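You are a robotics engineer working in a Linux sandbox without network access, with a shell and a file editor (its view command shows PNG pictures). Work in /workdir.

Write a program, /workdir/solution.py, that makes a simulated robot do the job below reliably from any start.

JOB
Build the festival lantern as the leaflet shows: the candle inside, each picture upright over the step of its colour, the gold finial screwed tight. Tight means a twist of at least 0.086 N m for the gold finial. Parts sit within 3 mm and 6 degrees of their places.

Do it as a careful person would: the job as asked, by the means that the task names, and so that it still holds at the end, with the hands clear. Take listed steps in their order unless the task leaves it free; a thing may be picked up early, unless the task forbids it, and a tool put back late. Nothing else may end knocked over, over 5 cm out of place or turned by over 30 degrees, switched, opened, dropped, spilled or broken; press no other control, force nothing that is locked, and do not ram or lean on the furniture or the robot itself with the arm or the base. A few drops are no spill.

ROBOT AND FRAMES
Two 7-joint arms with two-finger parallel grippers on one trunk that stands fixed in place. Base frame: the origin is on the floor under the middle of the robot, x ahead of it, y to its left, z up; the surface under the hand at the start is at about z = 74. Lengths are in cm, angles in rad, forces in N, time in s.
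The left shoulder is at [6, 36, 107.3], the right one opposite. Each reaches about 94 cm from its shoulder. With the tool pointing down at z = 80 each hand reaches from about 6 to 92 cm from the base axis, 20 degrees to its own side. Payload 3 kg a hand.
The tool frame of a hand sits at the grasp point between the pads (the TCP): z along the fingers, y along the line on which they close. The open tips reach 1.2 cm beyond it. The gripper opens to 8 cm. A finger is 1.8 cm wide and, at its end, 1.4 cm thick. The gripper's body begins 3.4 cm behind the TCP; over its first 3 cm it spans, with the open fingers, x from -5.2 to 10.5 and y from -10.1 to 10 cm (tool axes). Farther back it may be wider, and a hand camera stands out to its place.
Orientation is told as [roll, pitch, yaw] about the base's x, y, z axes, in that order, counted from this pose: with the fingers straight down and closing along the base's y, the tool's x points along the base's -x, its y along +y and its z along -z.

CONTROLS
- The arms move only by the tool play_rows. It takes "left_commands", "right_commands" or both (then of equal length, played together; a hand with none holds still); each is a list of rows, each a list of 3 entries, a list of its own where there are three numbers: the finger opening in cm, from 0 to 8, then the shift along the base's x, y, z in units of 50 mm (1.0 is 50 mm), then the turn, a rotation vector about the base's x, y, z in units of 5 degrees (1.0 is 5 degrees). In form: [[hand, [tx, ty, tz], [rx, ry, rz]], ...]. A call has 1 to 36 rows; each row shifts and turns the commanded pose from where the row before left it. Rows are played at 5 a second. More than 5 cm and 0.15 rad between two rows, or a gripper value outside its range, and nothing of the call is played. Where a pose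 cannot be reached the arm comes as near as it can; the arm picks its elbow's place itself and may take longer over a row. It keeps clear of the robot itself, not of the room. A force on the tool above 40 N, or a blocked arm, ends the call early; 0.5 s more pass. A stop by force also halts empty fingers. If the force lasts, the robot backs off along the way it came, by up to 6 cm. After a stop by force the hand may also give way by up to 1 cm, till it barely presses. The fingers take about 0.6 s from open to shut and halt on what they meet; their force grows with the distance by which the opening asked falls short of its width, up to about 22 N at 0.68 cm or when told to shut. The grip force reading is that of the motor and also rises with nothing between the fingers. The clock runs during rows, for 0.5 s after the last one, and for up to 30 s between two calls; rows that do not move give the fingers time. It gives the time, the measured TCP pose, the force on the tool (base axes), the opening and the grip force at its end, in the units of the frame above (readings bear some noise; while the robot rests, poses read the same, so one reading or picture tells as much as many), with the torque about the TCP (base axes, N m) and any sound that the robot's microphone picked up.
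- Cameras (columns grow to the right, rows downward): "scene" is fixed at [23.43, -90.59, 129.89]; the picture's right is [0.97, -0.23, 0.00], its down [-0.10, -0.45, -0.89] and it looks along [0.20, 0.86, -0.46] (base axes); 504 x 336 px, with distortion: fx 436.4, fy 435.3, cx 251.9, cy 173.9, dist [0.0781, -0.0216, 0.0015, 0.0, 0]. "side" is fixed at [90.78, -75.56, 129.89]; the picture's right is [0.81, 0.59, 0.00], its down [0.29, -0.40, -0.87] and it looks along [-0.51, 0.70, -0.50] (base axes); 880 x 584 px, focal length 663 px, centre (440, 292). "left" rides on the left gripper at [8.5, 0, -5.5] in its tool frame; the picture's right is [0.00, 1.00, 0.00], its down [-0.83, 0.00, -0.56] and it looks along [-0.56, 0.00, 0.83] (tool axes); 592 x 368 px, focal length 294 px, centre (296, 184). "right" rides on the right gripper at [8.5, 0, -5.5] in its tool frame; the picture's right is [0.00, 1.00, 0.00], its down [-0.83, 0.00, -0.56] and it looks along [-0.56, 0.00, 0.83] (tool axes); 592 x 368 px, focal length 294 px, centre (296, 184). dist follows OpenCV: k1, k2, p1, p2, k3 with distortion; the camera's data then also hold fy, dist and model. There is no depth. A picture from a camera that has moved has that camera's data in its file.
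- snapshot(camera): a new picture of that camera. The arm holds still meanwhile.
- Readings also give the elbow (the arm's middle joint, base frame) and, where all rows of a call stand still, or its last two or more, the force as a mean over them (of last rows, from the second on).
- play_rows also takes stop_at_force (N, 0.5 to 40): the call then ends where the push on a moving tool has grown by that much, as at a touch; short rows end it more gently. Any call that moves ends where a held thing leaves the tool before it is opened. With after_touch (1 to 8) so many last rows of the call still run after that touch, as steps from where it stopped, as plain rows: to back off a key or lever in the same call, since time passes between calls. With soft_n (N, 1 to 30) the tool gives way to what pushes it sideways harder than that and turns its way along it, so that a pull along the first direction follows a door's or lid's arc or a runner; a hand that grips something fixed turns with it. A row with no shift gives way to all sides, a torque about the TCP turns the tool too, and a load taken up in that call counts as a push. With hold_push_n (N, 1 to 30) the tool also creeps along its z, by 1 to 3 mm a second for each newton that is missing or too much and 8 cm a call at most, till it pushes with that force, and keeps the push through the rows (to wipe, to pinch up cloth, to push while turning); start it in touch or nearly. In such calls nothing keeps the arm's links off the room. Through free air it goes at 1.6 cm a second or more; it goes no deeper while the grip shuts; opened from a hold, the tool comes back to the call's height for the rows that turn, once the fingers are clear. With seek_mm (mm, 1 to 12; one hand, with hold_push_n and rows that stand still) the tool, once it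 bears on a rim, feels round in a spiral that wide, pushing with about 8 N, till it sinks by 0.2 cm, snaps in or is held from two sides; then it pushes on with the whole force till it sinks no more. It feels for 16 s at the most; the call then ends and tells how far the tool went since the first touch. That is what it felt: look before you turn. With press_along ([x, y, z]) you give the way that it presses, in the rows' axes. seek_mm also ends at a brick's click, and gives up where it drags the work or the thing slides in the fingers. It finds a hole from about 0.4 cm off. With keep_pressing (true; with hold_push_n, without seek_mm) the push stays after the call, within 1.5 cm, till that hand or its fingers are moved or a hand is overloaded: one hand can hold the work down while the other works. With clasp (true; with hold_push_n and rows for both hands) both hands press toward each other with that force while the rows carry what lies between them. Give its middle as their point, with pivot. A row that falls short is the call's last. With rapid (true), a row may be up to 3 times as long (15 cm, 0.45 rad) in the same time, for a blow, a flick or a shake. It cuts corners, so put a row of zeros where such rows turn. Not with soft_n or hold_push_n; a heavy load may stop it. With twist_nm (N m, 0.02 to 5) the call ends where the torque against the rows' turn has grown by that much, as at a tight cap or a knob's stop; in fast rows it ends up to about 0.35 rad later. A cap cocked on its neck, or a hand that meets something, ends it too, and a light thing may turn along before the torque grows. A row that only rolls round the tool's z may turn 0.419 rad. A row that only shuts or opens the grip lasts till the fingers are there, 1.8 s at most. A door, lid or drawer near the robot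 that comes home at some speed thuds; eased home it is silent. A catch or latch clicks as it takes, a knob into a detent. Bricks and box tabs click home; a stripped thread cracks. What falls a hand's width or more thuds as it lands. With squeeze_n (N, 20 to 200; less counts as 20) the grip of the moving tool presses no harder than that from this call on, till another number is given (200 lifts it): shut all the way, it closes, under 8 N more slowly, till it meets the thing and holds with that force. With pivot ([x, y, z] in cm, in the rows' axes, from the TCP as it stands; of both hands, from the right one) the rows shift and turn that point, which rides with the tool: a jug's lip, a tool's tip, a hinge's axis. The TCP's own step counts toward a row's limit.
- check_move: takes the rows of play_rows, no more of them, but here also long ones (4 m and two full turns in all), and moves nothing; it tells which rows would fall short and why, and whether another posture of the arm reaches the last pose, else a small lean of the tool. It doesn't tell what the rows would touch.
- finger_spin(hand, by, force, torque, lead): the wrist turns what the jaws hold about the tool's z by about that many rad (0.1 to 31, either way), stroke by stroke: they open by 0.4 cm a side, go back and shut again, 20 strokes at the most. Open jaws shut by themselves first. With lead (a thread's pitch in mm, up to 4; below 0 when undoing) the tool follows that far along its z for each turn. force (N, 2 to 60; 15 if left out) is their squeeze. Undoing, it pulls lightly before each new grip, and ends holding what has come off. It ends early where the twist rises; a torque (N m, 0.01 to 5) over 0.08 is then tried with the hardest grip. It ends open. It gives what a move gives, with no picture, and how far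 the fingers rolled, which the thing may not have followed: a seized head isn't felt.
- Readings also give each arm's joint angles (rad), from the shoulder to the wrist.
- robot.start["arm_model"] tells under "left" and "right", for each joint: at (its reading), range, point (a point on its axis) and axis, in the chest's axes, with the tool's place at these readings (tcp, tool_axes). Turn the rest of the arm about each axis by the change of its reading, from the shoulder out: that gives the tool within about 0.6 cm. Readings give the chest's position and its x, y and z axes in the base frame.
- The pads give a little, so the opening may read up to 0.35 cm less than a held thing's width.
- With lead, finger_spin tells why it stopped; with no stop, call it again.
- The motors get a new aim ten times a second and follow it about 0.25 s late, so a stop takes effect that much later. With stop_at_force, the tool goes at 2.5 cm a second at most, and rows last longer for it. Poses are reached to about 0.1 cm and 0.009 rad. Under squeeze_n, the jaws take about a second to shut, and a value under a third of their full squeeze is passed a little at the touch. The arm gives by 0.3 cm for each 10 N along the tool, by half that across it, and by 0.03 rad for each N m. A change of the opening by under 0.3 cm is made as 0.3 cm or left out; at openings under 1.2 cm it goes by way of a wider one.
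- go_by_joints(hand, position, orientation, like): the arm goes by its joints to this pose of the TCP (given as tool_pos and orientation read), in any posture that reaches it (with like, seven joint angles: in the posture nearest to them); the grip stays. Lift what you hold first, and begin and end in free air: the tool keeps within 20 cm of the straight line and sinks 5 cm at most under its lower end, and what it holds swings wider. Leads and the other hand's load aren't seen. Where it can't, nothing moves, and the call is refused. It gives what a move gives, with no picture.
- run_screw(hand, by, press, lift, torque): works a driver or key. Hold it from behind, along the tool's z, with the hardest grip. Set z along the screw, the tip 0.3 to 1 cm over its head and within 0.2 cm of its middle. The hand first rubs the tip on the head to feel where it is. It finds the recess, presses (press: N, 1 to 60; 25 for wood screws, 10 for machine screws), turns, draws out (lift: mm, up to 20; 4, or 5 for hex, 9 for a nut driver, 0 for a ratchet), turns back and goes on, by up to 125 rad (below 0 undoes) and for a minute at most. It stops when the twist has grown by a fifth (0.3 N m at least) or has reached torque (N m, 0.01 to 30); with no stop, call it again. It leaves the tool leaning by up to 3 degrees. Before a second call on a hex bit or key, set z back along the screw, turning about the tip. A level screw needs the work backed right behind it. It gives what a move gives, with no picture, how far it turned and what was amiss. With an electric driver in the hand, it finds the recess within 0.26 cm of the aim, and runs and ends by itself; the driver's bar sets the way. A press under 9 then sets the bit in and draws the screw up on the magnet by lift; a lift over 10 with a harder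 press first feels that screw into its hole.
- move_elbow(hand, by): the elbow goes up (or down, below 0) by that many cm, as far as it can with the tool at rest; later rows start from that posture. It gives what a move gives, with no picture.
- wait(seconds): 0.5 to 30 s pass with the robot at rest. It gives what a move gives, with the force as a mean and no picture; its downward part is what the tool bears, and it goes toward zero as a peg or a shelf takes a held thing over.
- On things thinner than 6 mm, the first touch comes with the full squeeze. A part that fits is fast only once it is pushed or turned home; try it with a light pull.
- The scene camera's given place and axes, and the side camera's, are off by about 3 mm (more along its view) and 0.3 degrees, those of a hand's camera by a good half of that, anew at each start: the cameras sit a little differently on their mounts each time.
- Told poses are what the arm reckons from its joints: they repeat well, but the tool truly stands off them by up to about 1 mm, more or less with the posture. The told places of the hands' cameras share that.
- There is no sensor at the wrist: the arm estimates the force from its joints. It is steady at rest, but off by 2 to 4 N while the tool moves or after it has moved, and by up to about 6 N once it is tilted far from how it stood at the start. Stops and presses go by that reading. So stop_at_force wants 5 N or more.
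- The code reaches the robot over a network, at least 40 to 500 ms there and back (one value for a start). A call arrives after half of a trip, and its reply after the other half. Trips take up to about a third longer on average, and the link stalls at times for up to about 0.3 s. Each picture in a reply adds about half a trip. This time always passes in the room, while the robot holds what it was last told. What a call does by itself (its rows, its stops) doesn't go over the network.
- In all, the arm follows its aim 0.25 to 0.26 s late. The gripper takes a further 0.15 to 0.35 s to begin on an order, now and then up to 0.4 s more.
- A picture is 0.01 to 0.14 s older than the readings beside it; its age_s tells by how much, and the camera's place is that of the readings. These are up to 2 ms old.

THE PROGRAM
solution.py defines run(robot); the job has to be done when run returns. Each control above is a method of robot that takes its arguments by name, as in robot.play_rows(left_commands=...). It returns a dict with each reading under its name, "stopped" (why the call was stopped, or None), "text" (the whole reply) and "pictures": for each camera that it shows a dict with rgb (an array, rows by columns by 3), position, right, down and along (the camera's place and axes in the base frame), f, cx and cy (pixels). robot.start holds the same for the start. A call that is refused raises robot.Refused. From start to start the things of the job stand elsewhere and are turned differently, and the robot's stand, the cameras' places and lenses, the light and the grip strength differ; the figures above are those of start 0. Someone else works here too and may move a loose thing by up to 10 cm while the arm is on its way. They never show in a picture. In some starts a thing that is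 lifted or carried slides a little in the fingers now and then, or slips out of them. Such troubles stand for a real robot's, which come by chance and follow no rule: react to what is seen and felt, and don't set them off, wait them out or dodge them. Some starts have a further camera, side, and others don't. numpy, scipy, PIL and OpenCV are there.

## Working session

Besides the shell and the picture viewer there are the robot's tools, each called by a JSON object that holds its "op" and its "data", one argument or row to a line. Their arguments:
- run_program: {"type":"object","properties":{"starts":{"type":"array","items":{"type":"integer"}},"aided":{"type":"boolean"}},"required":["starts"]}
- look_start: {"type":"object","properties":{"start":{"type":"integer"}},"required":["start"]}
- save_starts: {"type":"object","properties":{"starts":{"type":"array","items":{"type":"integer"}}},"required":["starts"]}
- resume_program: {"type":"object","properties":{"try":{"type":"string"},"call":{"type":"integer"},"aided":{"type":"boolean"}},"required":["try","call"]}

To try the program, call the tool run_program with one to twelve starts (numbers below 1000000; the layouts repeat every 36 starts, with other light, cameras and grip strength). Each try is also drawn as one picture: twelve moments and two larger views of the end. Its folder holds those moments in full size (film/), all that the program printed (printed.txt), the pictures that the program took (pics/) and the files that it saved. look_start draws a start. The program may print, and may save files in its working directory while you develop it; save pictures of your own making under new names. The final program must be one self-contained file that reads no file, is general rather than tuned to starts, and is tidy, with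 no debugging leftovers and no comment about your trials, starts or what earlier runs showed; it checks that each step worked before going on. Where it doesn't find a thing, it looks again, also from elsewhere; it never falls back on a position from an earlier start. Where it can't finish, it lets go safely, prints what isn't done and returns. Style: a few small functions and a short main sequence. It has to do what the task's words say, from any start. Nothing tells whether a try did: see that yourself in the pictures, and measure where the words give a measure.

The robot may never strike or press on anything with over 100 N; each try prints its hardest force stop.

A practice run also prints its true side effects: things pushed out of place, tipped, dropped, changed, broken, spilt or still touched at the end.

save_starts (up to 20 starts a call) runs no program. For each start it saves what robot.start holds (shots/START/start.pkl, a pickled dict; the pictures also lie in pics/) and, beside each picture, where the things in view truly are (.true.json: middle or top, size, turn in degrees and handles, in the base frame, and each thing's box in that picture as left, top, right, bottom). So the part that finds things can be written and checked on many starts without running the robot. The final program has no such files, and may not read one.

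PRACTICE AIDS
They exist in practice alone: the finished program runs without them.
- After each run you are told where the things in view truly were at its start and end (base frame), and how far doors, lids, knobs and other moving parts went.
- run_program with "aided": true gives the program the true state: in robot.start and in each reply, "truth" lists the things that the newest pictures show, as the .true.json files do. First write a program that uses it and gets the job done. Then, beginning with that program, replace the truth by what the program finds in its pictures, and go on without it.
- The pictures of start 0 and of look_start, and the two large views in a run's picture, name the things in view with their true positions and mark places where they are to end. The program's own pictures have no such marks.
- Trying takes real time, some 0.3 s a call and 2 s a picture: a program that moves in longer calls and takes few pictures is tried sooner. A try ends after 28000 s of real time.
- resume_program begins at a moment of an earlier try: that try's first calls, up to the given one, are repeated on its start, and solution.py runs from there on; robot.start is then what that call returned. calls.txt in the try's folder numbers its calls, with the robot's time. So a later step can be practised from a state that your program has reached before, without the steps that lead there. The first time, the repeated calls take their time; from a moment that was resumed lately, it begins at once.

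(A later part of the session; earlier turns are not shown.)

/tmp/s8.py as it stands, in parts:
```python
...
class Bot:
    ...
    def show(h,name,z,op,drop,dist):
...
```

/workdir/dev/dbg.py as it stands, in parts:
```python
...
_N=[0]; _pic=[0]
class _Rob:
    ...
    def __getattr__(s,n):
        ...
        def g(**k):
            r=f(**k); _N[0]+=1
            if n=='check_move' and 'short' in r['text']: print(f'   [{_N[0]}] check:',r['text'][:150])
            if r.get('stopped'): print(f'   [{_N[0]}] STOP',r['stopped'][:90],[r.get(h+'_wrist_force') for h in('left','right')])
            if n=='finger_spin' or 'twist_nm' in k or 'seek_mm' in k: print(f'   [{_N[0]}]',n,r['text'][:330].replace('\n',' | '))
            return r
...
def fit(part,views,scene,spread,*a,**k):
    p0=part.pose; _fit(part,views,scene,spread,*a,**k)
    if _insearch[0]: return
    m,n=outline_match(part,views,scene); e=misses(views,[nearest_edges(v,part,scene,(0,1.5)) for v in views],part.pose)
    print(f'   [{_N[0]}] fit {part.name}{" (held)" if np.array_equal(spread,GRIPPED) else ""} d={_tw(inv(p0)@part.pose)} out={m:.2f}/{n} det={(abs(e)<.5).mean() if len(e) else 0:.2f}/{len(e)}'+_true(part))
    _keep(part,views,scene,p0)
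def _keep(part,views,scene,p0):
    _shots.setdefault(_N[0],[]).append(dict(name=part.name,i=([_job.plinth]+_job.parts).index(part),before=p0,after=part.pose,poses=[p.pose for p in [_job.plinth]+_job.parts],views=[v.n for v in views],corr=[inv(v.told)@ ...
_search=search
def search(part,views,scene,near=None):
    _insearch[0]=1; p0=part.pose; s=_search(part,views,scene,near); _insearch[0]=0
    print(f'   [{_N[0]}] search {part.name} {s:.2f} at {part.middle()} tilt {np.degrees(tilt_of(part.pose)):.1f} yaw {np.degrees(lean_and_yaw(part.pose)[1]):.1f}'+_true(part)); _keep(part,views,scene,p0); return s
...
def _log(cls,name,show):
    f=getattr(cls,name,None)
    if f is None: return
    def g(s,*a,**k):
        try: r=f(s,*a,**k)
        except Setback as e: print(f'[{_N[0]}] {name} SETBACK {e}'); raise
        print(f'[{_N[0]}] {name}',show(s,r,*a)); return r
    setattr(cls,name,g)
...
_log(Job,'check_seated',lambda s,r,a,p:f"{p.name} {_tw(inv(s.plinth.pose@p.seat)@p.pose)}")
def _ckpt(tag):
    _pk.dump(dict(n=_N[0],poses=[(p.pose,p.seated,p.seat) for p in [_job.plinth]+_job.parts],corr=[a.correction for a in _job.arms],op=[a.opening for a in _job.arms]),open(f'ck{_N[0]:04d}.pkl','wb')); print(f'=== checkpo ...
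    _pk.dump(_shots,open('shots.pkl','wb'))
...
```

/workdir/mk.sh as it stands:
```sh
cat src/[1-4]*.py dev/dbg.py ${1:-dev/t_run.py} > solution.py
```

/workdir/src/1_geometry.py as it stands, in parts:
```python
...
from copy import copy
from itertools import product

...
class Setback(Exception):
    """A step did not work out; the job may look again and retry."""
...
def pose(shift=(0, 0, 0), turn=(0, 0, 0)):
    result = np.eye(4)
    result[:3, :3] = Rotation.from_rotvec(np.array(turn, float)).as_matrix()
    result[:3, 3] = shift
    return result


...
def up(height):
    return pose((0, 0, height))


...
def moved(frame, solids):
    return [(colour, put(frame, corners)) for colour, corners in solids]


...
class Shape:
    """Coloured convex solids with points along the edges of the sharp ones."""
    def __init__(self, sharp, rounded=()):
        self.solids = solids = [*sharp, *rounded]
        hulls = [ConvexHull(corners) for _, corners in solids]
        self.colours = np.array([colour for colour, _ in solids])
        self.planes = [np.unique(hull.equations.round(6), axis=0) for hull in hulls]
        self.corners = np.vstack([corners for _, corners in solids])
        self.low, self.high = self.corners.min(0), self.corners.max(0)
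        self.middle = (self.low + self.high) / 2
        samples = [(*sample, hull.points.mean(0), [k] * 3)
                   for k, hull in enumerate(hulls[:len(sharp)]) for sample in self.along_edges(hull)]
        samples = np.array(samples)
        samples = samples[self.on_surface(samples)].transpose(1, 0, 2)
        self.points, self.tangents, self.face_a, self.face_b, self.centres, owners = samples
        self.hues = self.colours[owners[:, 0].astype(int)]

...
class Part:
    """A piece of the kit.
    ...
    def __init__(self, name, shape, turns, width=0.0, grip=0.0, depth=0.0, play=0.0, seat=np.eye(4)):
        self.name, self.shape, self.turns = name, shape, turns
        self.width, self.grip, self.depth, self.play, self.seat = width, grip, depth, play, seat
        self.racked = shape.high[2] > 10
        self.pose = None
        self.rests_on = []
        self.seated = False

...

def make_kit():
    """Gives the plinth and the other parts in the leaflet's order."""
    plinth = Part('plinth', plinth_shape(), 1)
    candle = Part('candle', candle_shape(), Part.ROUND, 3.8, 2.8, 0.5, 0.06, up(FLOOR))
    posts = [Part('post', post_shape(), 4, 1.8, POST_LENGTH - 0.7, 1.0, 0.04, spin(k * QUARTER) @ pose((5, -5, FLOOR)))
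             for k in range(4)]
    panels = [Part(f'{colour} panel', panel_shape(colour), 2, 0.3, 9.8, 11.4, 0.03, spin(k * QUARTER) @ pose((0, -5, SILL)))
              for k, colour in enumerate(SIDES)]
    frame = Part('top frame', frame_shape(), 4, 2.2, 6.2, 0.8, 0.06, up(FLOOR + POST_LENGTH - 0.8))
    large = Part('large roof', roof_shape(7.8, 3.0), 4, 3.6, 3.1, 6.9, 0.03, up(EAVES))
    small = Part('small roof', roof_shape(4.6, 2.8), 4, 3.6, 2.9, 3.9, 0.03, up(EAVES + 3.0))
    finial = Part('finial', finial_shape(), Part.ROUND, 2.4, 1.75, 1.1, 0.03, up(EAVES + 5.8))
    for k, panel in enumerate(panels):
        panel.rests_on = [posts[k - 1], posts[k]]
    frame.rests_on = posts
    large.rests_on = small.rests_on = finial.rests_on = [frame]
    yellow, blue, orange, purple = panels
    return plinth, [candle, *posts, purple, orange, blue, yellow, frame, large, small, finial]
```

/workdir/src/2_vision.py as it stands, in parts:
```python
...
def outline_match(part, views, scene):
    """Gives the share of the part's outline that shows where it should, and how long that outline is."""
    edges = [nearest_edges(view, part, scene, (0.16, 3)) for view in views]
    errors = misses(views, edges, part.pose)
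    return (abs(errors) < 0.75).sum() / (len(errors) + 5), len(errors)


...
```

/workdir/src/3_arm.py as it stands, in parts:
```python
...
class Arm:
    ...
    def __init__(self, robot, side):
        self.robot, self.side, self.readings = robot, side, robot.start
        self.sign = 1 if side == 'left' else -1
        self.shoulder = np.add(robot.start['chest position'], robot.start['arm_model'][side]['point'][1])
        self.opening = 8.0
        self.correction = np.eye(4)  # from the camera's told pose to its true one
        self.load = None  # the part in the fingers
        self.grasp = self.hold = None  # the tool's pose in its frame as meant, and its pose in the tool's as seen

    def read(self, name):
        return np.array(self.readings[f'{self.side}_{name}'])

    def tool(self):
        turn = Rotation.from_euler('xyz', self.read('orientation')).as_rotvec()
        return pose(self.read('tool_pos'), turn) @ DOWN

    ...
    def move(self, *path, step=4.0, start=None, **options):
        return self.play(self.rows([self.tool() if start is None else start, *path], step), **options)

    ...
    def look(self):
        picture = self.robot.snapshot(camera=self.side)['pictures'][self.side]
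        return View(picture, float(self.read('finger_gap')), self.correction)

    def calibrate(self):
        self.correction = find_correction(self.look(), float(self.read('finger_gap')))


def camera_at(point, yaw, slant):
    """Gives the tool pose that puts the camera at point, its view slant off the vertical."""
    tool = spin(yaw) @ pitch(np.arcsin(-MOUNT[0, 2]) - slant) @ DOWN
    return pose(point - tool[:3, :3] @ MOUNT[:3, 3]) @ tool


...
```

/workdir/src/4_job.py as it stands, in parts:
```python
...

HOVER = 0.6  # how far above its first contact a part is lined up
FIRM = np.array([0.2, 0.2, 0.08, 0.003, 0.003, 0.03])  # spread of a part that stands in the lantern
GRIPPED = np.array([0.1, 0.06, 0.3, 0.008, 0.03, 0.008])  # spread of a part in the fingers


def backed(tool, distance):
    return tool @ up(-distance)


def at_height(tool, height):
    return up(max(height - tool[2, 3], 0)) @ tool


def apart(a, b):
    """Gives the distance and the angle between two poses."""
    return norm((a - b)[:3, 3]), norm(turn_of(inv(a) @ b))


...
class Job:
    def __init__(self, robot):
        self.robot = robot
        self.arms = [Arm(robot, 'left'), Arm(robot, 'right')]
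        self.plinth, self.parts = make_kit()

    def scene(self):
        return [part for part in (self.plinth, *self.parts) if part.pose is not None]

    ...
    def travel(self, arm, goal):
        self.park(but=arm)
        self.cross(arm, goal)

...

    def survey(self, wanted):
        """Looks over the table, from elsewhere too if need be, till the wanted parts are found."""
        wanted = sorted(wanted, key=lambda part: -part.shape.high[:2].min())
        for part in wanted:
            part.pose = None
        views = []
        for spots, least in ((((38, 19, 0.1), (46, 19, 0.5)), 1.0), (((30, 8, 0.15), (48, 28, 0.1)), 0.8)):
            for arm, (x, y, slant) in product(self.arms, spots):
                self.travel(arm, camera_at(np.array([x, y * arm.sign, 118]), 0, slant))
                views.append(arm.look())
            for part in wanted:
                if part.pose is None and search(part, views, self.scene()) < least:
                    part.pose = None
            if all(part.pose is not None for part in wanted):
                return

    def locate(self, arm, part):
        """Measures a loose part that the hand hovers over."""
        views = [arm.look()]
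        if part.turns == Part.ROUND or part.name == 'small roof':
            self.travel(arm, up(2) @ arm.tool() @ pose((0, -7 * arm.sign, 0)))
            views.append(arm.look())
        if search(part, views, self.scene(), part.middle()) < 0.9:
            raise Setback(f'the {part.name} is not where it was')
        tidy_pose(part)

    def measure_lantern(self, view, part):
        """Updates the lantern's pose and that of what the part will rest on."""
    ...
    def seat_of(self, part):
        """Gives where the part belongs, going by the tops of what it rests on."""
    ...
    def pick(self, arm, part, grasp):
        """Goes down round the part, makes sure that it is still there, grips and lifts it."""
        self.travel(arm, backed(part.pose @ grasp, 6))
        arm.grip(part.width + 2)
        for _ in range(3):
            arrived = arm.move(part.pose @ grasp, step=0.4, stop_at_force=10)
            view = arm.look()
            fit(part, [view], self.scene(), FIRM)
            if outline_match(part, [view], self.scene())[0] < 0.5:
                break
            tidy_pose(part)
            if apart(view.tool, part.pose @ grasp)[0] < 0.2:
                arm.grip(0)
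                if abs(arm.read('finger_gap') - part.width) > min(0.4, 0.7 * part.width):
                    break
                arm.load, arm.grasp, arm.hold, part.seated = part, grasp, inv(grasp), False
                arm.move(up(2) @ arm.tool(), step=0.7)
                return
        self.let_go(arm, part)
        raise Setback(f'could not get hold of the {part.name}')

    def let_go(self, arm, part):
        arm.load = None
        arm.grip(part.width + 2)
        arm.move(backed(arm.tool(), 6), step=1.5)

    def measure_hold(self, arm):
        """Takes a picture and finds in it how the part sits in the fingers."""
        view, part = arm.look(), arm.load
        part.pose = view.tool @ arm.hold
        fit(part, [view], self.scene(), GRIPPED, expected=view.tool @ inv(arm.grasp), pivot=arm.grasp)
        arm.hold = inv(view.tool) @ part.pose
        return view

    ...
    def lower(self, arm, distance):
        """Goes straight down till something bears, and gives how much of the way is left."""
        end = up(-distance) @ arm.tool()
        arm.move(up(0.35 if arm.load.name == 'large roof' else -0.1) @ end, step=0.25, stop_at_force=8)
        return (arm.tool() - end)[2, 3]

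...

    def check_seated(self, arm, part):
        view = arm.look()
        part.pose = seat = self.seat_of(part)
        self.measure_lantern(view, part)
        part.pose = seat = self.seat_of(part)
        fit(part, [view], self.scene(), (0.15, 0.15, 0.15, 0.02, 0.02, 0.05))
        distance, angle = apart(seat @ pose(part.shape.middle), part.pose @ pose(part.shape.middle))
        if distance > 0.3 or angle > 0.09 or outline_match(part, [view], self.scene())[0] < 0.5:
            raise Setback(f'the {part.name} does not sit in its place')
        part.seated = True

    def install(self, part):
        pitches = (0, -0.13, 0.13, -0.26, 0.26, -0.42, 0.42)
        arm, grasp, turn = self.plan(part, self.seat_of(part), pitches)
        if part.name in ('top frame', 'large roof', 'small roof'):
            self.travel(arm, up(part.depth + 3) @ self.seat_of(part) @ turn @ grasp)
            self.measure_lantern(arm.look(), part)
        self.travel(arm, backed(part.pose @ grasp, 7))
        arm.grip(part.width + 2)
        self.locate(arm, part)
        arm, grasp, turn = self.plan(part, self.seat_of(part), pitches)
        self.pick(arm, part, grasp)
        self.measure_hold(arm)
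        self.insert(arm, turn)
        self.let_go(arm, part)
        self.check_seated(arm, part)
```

View /workdir/runs/013_start7/film.png

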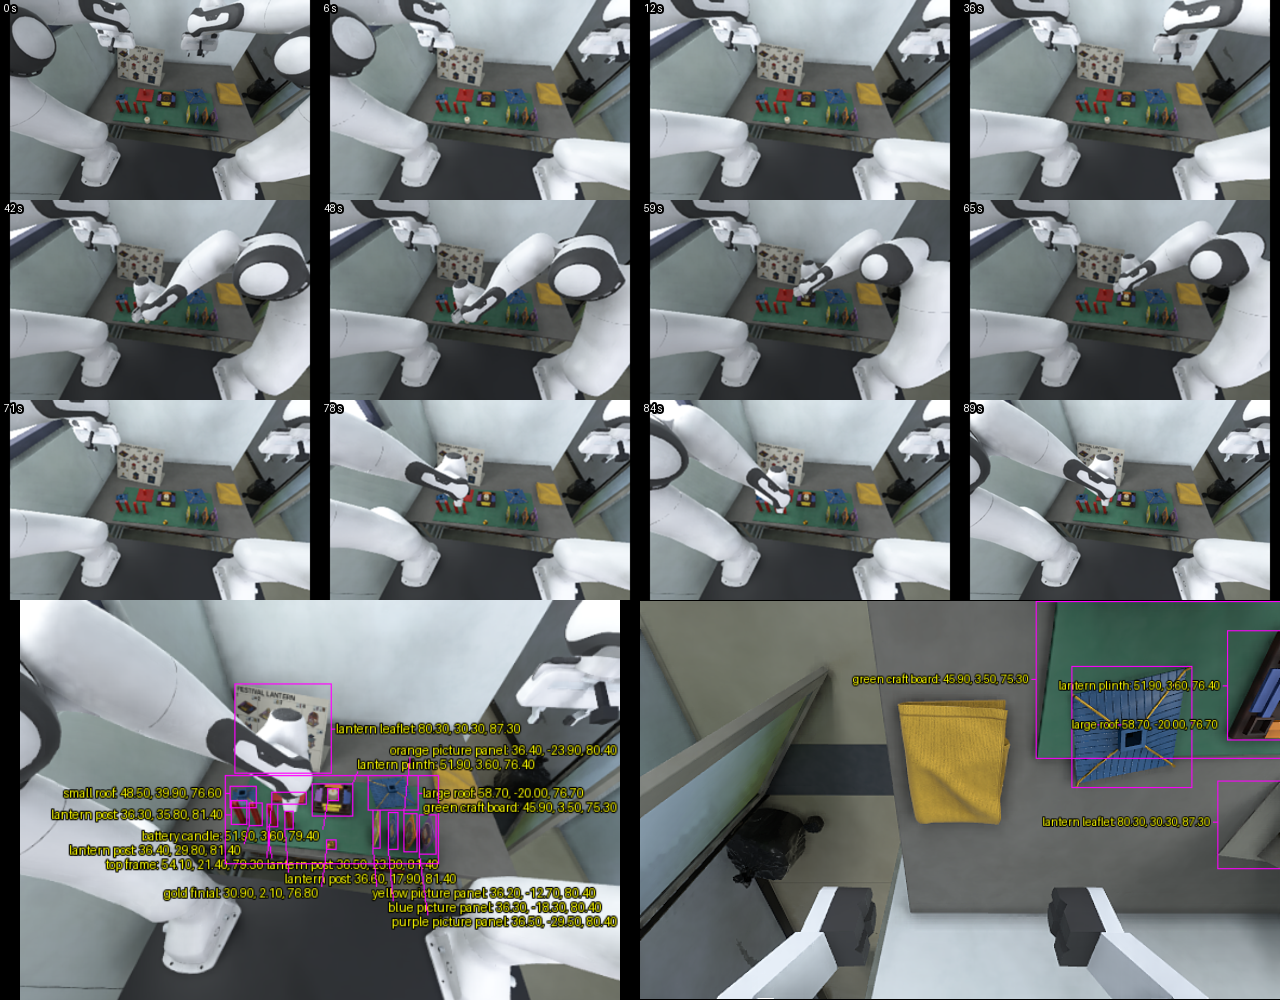

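```bash
cd /workdir && python - <<'EOF'
s=open('src/1_geometry.py').read()
s=s.replace("        self.solids = solids = [*sharp, *rounded]\n","        self.sharp, self.rounded = sharp, rounded\n        self.solids = solids = [*sharp, *rounded]\n")
s=s.replace('''def make_kit():''','''def joined(parts):
    """Gives the lantern that these parts make when they are in their seats."""
    return Part('lantern', Shape(sum((moved(part.seat, part.shape.sharp) for part in parts), []),
                                 sum((moved(part.seat, part.shape.rounded) for part in parts), [])), 1)


def make_kit():''')
s=s.replace("        self.racked = shape.high[2] > 10\n","        self.racked = name.endswith(('post', 'panel'))\n")
open('src/1_geometry.py','w').write(s)

s=open('src/4_job.py').read()
a=s.index("    def survey("); b=s.index("    def locate(")
s=s[:a]+'''    def survey(self):
        """Looks over the table, each time from other spots, and finds the lantern and the loose parts."""
        views = []
        for arm, (x, y, slant) in product(self.arms, next(self.lookouts)):
            self.travel(arm, camera_at(np.array([x, y * arm.sign, 118]), 0, slant))
            views.append(arm.look())
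        built = [self.plinth, *(part for part in self.parts if part.seated)]
        loose = [part for part in self.parts if not part.seated]
        lantern = joined(built)
        if search(lantern, views, []) < 1:
            raise Setback('the lantern is not to be seen')
        for part in (self.plinth, *self.parts):
            part.pose = lantern.pose @ part.seat if part in built else None
        for part in sorted(loose, key=lambda part: -part.shape.high[:2].min()):
            if part is loose[0] and self.sits(part, views):
                part.seated = True
            elif search(part, views, self.scene()) < 0.9:
                part.pose = None

'''+s[b:]
s=s.replace("        self.plinth, self.parts = make_kit()\n","        self.plinth, self.parts = make_kit()\n        self.lookouts = cycle(LOOKOUTS)\n")
s=s.replace("def backed(","""LOOKOUTS = (((38, 19, 0.1), (46, 19, 0.5)), ((30, 8, 0.15), (48, 28, 0.1)),  # x, y and slant of the view
            ((32, 26, 0.3), (50, 10, 0.15)))


def backed(""").replace("  # spread of a part in the fingers\n\n\n","  # spread of a part in the fingers\n")
a=s.index("    def check_seated("); b=s.index("    def install(")
s=s[:a]+'''    def sits(self, part, views):
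        """Tells whether the views show the part in its seat."""
        part.pose = seat = self.seat_of(part)
        fit(part, views, self.scene(), (0.15, 0.15, 0.15, 0.02, 0.02, 0.05))
        distance, angle = apart(seat @ pose(part.shape.middle), part.pose @ pose(part.shape.middle))
        return distance < 0.3 and angle < 0.09 and outline_match(part, views, self.scene())[0] > 0.5

    def check_seated(self, arm, part):
        view = arm.look()
        part.pose = self.seat_of(part)
        self.measure_lantern(view, part)
        if not self.sits(part, [view]):
            raise Setback(f'the {part.name} does not sit in its place')
        part.seated = True

    def set_down(self, arm, place):
        """Stands the held part at a place and lets go."""
        part = arm.load
        self.travel(arm, up(2.5) @ place @ inv(arm.hold))
        self.measure_hold(arm)
        arm.move(up(2) @ place @ inv(arm.hold), step=0.5)
        self.lower(arm, 2)
        part.pose = arm.tool() @ arm.hold
        self.let_go(arm, part)

    def free_hands(self):
        for arm in self.arms:
            if arm.load:
                self.set_down(arm, arm.source)

    def build(self):
        """Fits the parts in their order; after a setback it takes stock and goes on from there."""
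        for _ in range(TRIES):
            try:
                self.free_hands()
                self.survey()
                for part in self.parts[:-1]:
                    if not part.seated:
                        self.install(part)
                return
            except Setback as setback:
                print(f'Setback: {setback}.')

'''+s[b:]
s=s.replace("HOVER = 0.6","TRIES = 8\nHOVER = 0.6")
s=s.replace("        pitches = (0, -0.13","        if part.pose is None:\n            raise Setback(f'the {part.name} is not to be seen')\n        pitches = (0, -0.13")
s=s.replace("arm.load, arm.grasp, arm.hold, part.seated = part, grasp, inv(grasp), False","arm.load, arm.source, arm.grasp, arm.hold = part, part.pose, grasp, inv(grasp)")
open('src/4_job.py','w').write(s)
s=open('src/1_geometry.py').read()
s=s.replace("from itertools import product","from itertools import cycle, product")
open('src/1_geometry.py','w').write(s)
s=open('src/3_arm.py').read()
s=s.replace("        self.load = None  # the part in the fingers\n","        self.load = self.source = None  # the part in the fingers, and where it was taken\n")
open('src/3_arm.py','w').write(s)
s=open('dev/dbg.py').read()
s=s.replace("def _keep(part,views,scene,p0):\n","def _keep(part,views,scene,p0):\n    if part.name=='lantern': return\n")
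s=s.replace("def _ckpt(tag):","""_log(Job,'survey',lambda s,r:_ckpt('survey'))
_log(Job,'install',lambda s,r,p:_ckpt(p.name))
def _ckpt(tag):""")
s=s.replace("print(f'[{_N[0]}] {name}',show(s,r,*a)); return r","t=show(s,r,*a)\n        if t: print(f'[{_N[0]}] {name}',t)\n        return r")
s=s.replace("[r.get(h+'_wrist_force') for h in('left','right')])","[(r.get(h+'_wrist_force'),r.get(h+'_tool_pos')) for h in('left','right') if h+'_commands' in k],r.get('sound'))")
open('dev/dbg.py','w').write(s)
EOF
cat > dev/t_run.py <<'EOF'
def run(robot):
    job=Job(_Rob(robot))
    try:
        for a in job.arms: a.calibrate(); a.move(at_height(a.tool(),110))
        job.build()
    finally:
        _pk.dump(_shots,open('shots.pkl','wb')); print('\n'*400)
EOF
sed -i 's/^TRIES = 8/TRIES = 4/' src/4_job.py; sh mk.sh
```

```text
(no output)
```

{"op": "run_program", "data": {
  "starts": [7],
  "aided": true
}}

```text
start 7: the program ran to its end; ended at 495 s after 341 calls; force stops 0; side effects: none; picture: runs/014_start7/film.png
truly, at the start (base frame, cm): lantern plinth middle [51.9, 3.6, 76.4], turned -89.0 degrees; battery candle middle [30.3, 15.0, 77.8], turned 27.0 degrees; lantern post middle [36.3, 35.8, 81.4], turned -89.0 degrees; lantern post middle [36.4, 29.8, 81.4], turned -89.0 degrees; lantern post middle [36.5, 23.8, 81.4], turned -89.0 degrees; lantern post middle [36.7, 17.8, 81.4], turned -89.0 degrees; yellow picture panel middle [36.2, -12.7, 80.4], turned 1.0 degrees; blue picture panel middle [36.3, -18.3, 80.4], turned 1.0 degrees; orange picture panel middle [36.4, -23.9, 80.4], turned 1.0 degrees; purple picture panel middle [36.5, -29.5, 80.4], turned 1.0 degrees; top frame middle [54.1, 21.4, 79.3], turned -89.0 degrees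; large roof middle [58.7, -20.0, 76.7], turned -76.0 degrees; small roof middle [48.5, 39.9, 76.6], turned -74.0 degrees; gold finial middle [30.9, 2.1, 76.8], turned -39.0 degrees; lantern leaflet middle [80.3, 30.3, 87.3], turned -99.0 degrees; green craft board middle [45.9, 3.5, 75.3], turned -89.0 degrees
truly, at the end (base frame, cm): lantern plinth middle [51.9, 3.6, 76.4], turned -89.0 degrees; battery candle middle [51.9, 3.6, 79.4], turned -6.0 degrees; lantern post middle [63.2, -1.1, 76.8], turned -90.0 degrees; lantern post middle [63.8, 8.4, 76.7], turned -95.0 degrees; lantern post middle [41.4, 8.5, 77.5], turned -87.0 degrees; lantern post middle [47.0, -1.5, 82.8], turned -89.0 degrees; yellow picture panel middle [46.8, 3.3, 82.8], turned 92.0 degrees; blue picture panel middle [52.1, -1.4, 82.8], turned 1.0 degrees; orange picture panel middle [57.1, 4.2, 82.8], turned 87.0 degrees; purple picture panel middle [52.5, 8.7, 82.8], turned 2.0 degrees; top frame middle [52.0, 3.6, 92.3], turned -89.0 degrees; large roof middle [58.7, -20.0, 76.7], turned -76.0 degrees; small roof middle [48.5, 39.9, 76.6], turned -74.0 degrees; gold finial middle [30.9, 2.1, 76.8], turned -39.0 degrees; green craft board middle [45.9, 3.5, 75.3], turned -89.0 degrees
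 | err [ 0.07 -0.   -0.17] yaw 0.3 tilt 0.6/0
   [323] fit post d=[-0.05   0.04  -0.     0.001  0.001 -0.045] out=0.00/20 det=0.32/65 | err [-6.93  0.27  6.03] yaw 6.0 tilt 0.6/108
   [323] fit post d=[ 0.07  -0.017 -0.     0.001  0.011  0.017] out=0.00/19 det=0.18/68 | err [5.38 0.03 5.24] yaw -0.6 tilt 0.2/104
   [325] fit top frame (held) d=[ 0.005  0.002  0.032  0.005 -0.003  0.001] out=0.66/93 det=0.81/175 | err [ 0.02 -0.03 -0.12] yaw 0.3 tilt 0.6/0
   [325] fit post d=[ 0.04  -0.021  0.    -0.001 -0.     0.039] out=0.00/20 det=0.28/65 | err [-6.92  0.31  6.03] yaw 8.2 tilt 0.5/108
   [325] fit post d=[-0.068  0.015 -0.    -0.    -0.01  -0.021] out=0.04/20 det=0.37/65 | err [5.51 0.02 5.24] yaw -1.8 tilt 0.4/104
   [327] fit top frame (held) d=[ 0.002 -0.    -0.004 -0.005 -0.001 -0.001] out=0.69/94 det=0.78/177 | err [ 0.05 -0.03 -0.08] yaw -0.2 tilt 0.7/1
   [327] fit post d=[ 0.107 -0.029  0.001 -0.009 -0.015 -0.022] out=0.00/20 det=0.31/67 | err [-6.95  0.33  6.03] yaw 6.9 tilt 0.6/108
   [327] fit post d=[ 0.072 -0.026 -0.    -0.004  0.003  0.018] out=0.00/19 det=0.24/66 | err [5.42 0.02 5.24] yaw -0.8 tilt 0.4/104
[328] line_up 1.4364787401640569 off [ 0.077  0.017  1.437 -0.01   0.002 -0.007] f [ 0.4  0.1 -0.5]
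[329] lower left 0.08 f [0.2 0.4 3.8] tq [-0.3   0.42 -0.01]
   [332] fit post d=[-0.055  0.026  0.001  0.002  0.005 -0.   ] out=0.00/16 det=0.21/43 | err [-6.97  0.3   6.03] yaw 6.9 tilt 0.3/108
   [332] fit post d=[-0.025  0.045  0.     0.011  0.005  0.041] out=0.00/16 det=0.22/27 | err [5.41 0.04 5.24] yaw 1.6 tilt 0.3/104
   [332] fit top frame d=[-0.569  0.119  0.243  0.002  0.045 -0.021] out=0.60/126 det=0.41/237 | err [0.05 0.43 0.13] yaw -1.1 tilt 2.6/1
[332] check_seated SETBACK the top frame does not sit in its place
[332] install SETBACK the top frame does not sit in its place
Setback: the top frame does not sit in its place.
   [341] search lantern 0.39 at [46.667  4.594 82.075] tilt 0.1 yaw 134.8 | err [-0.33  6.09 -0.72] yaw 43.8 tilt 0.1/0
[341] survey SETBACK the lantern is not to be seen
Setback: the lantern is not to be seen.
```

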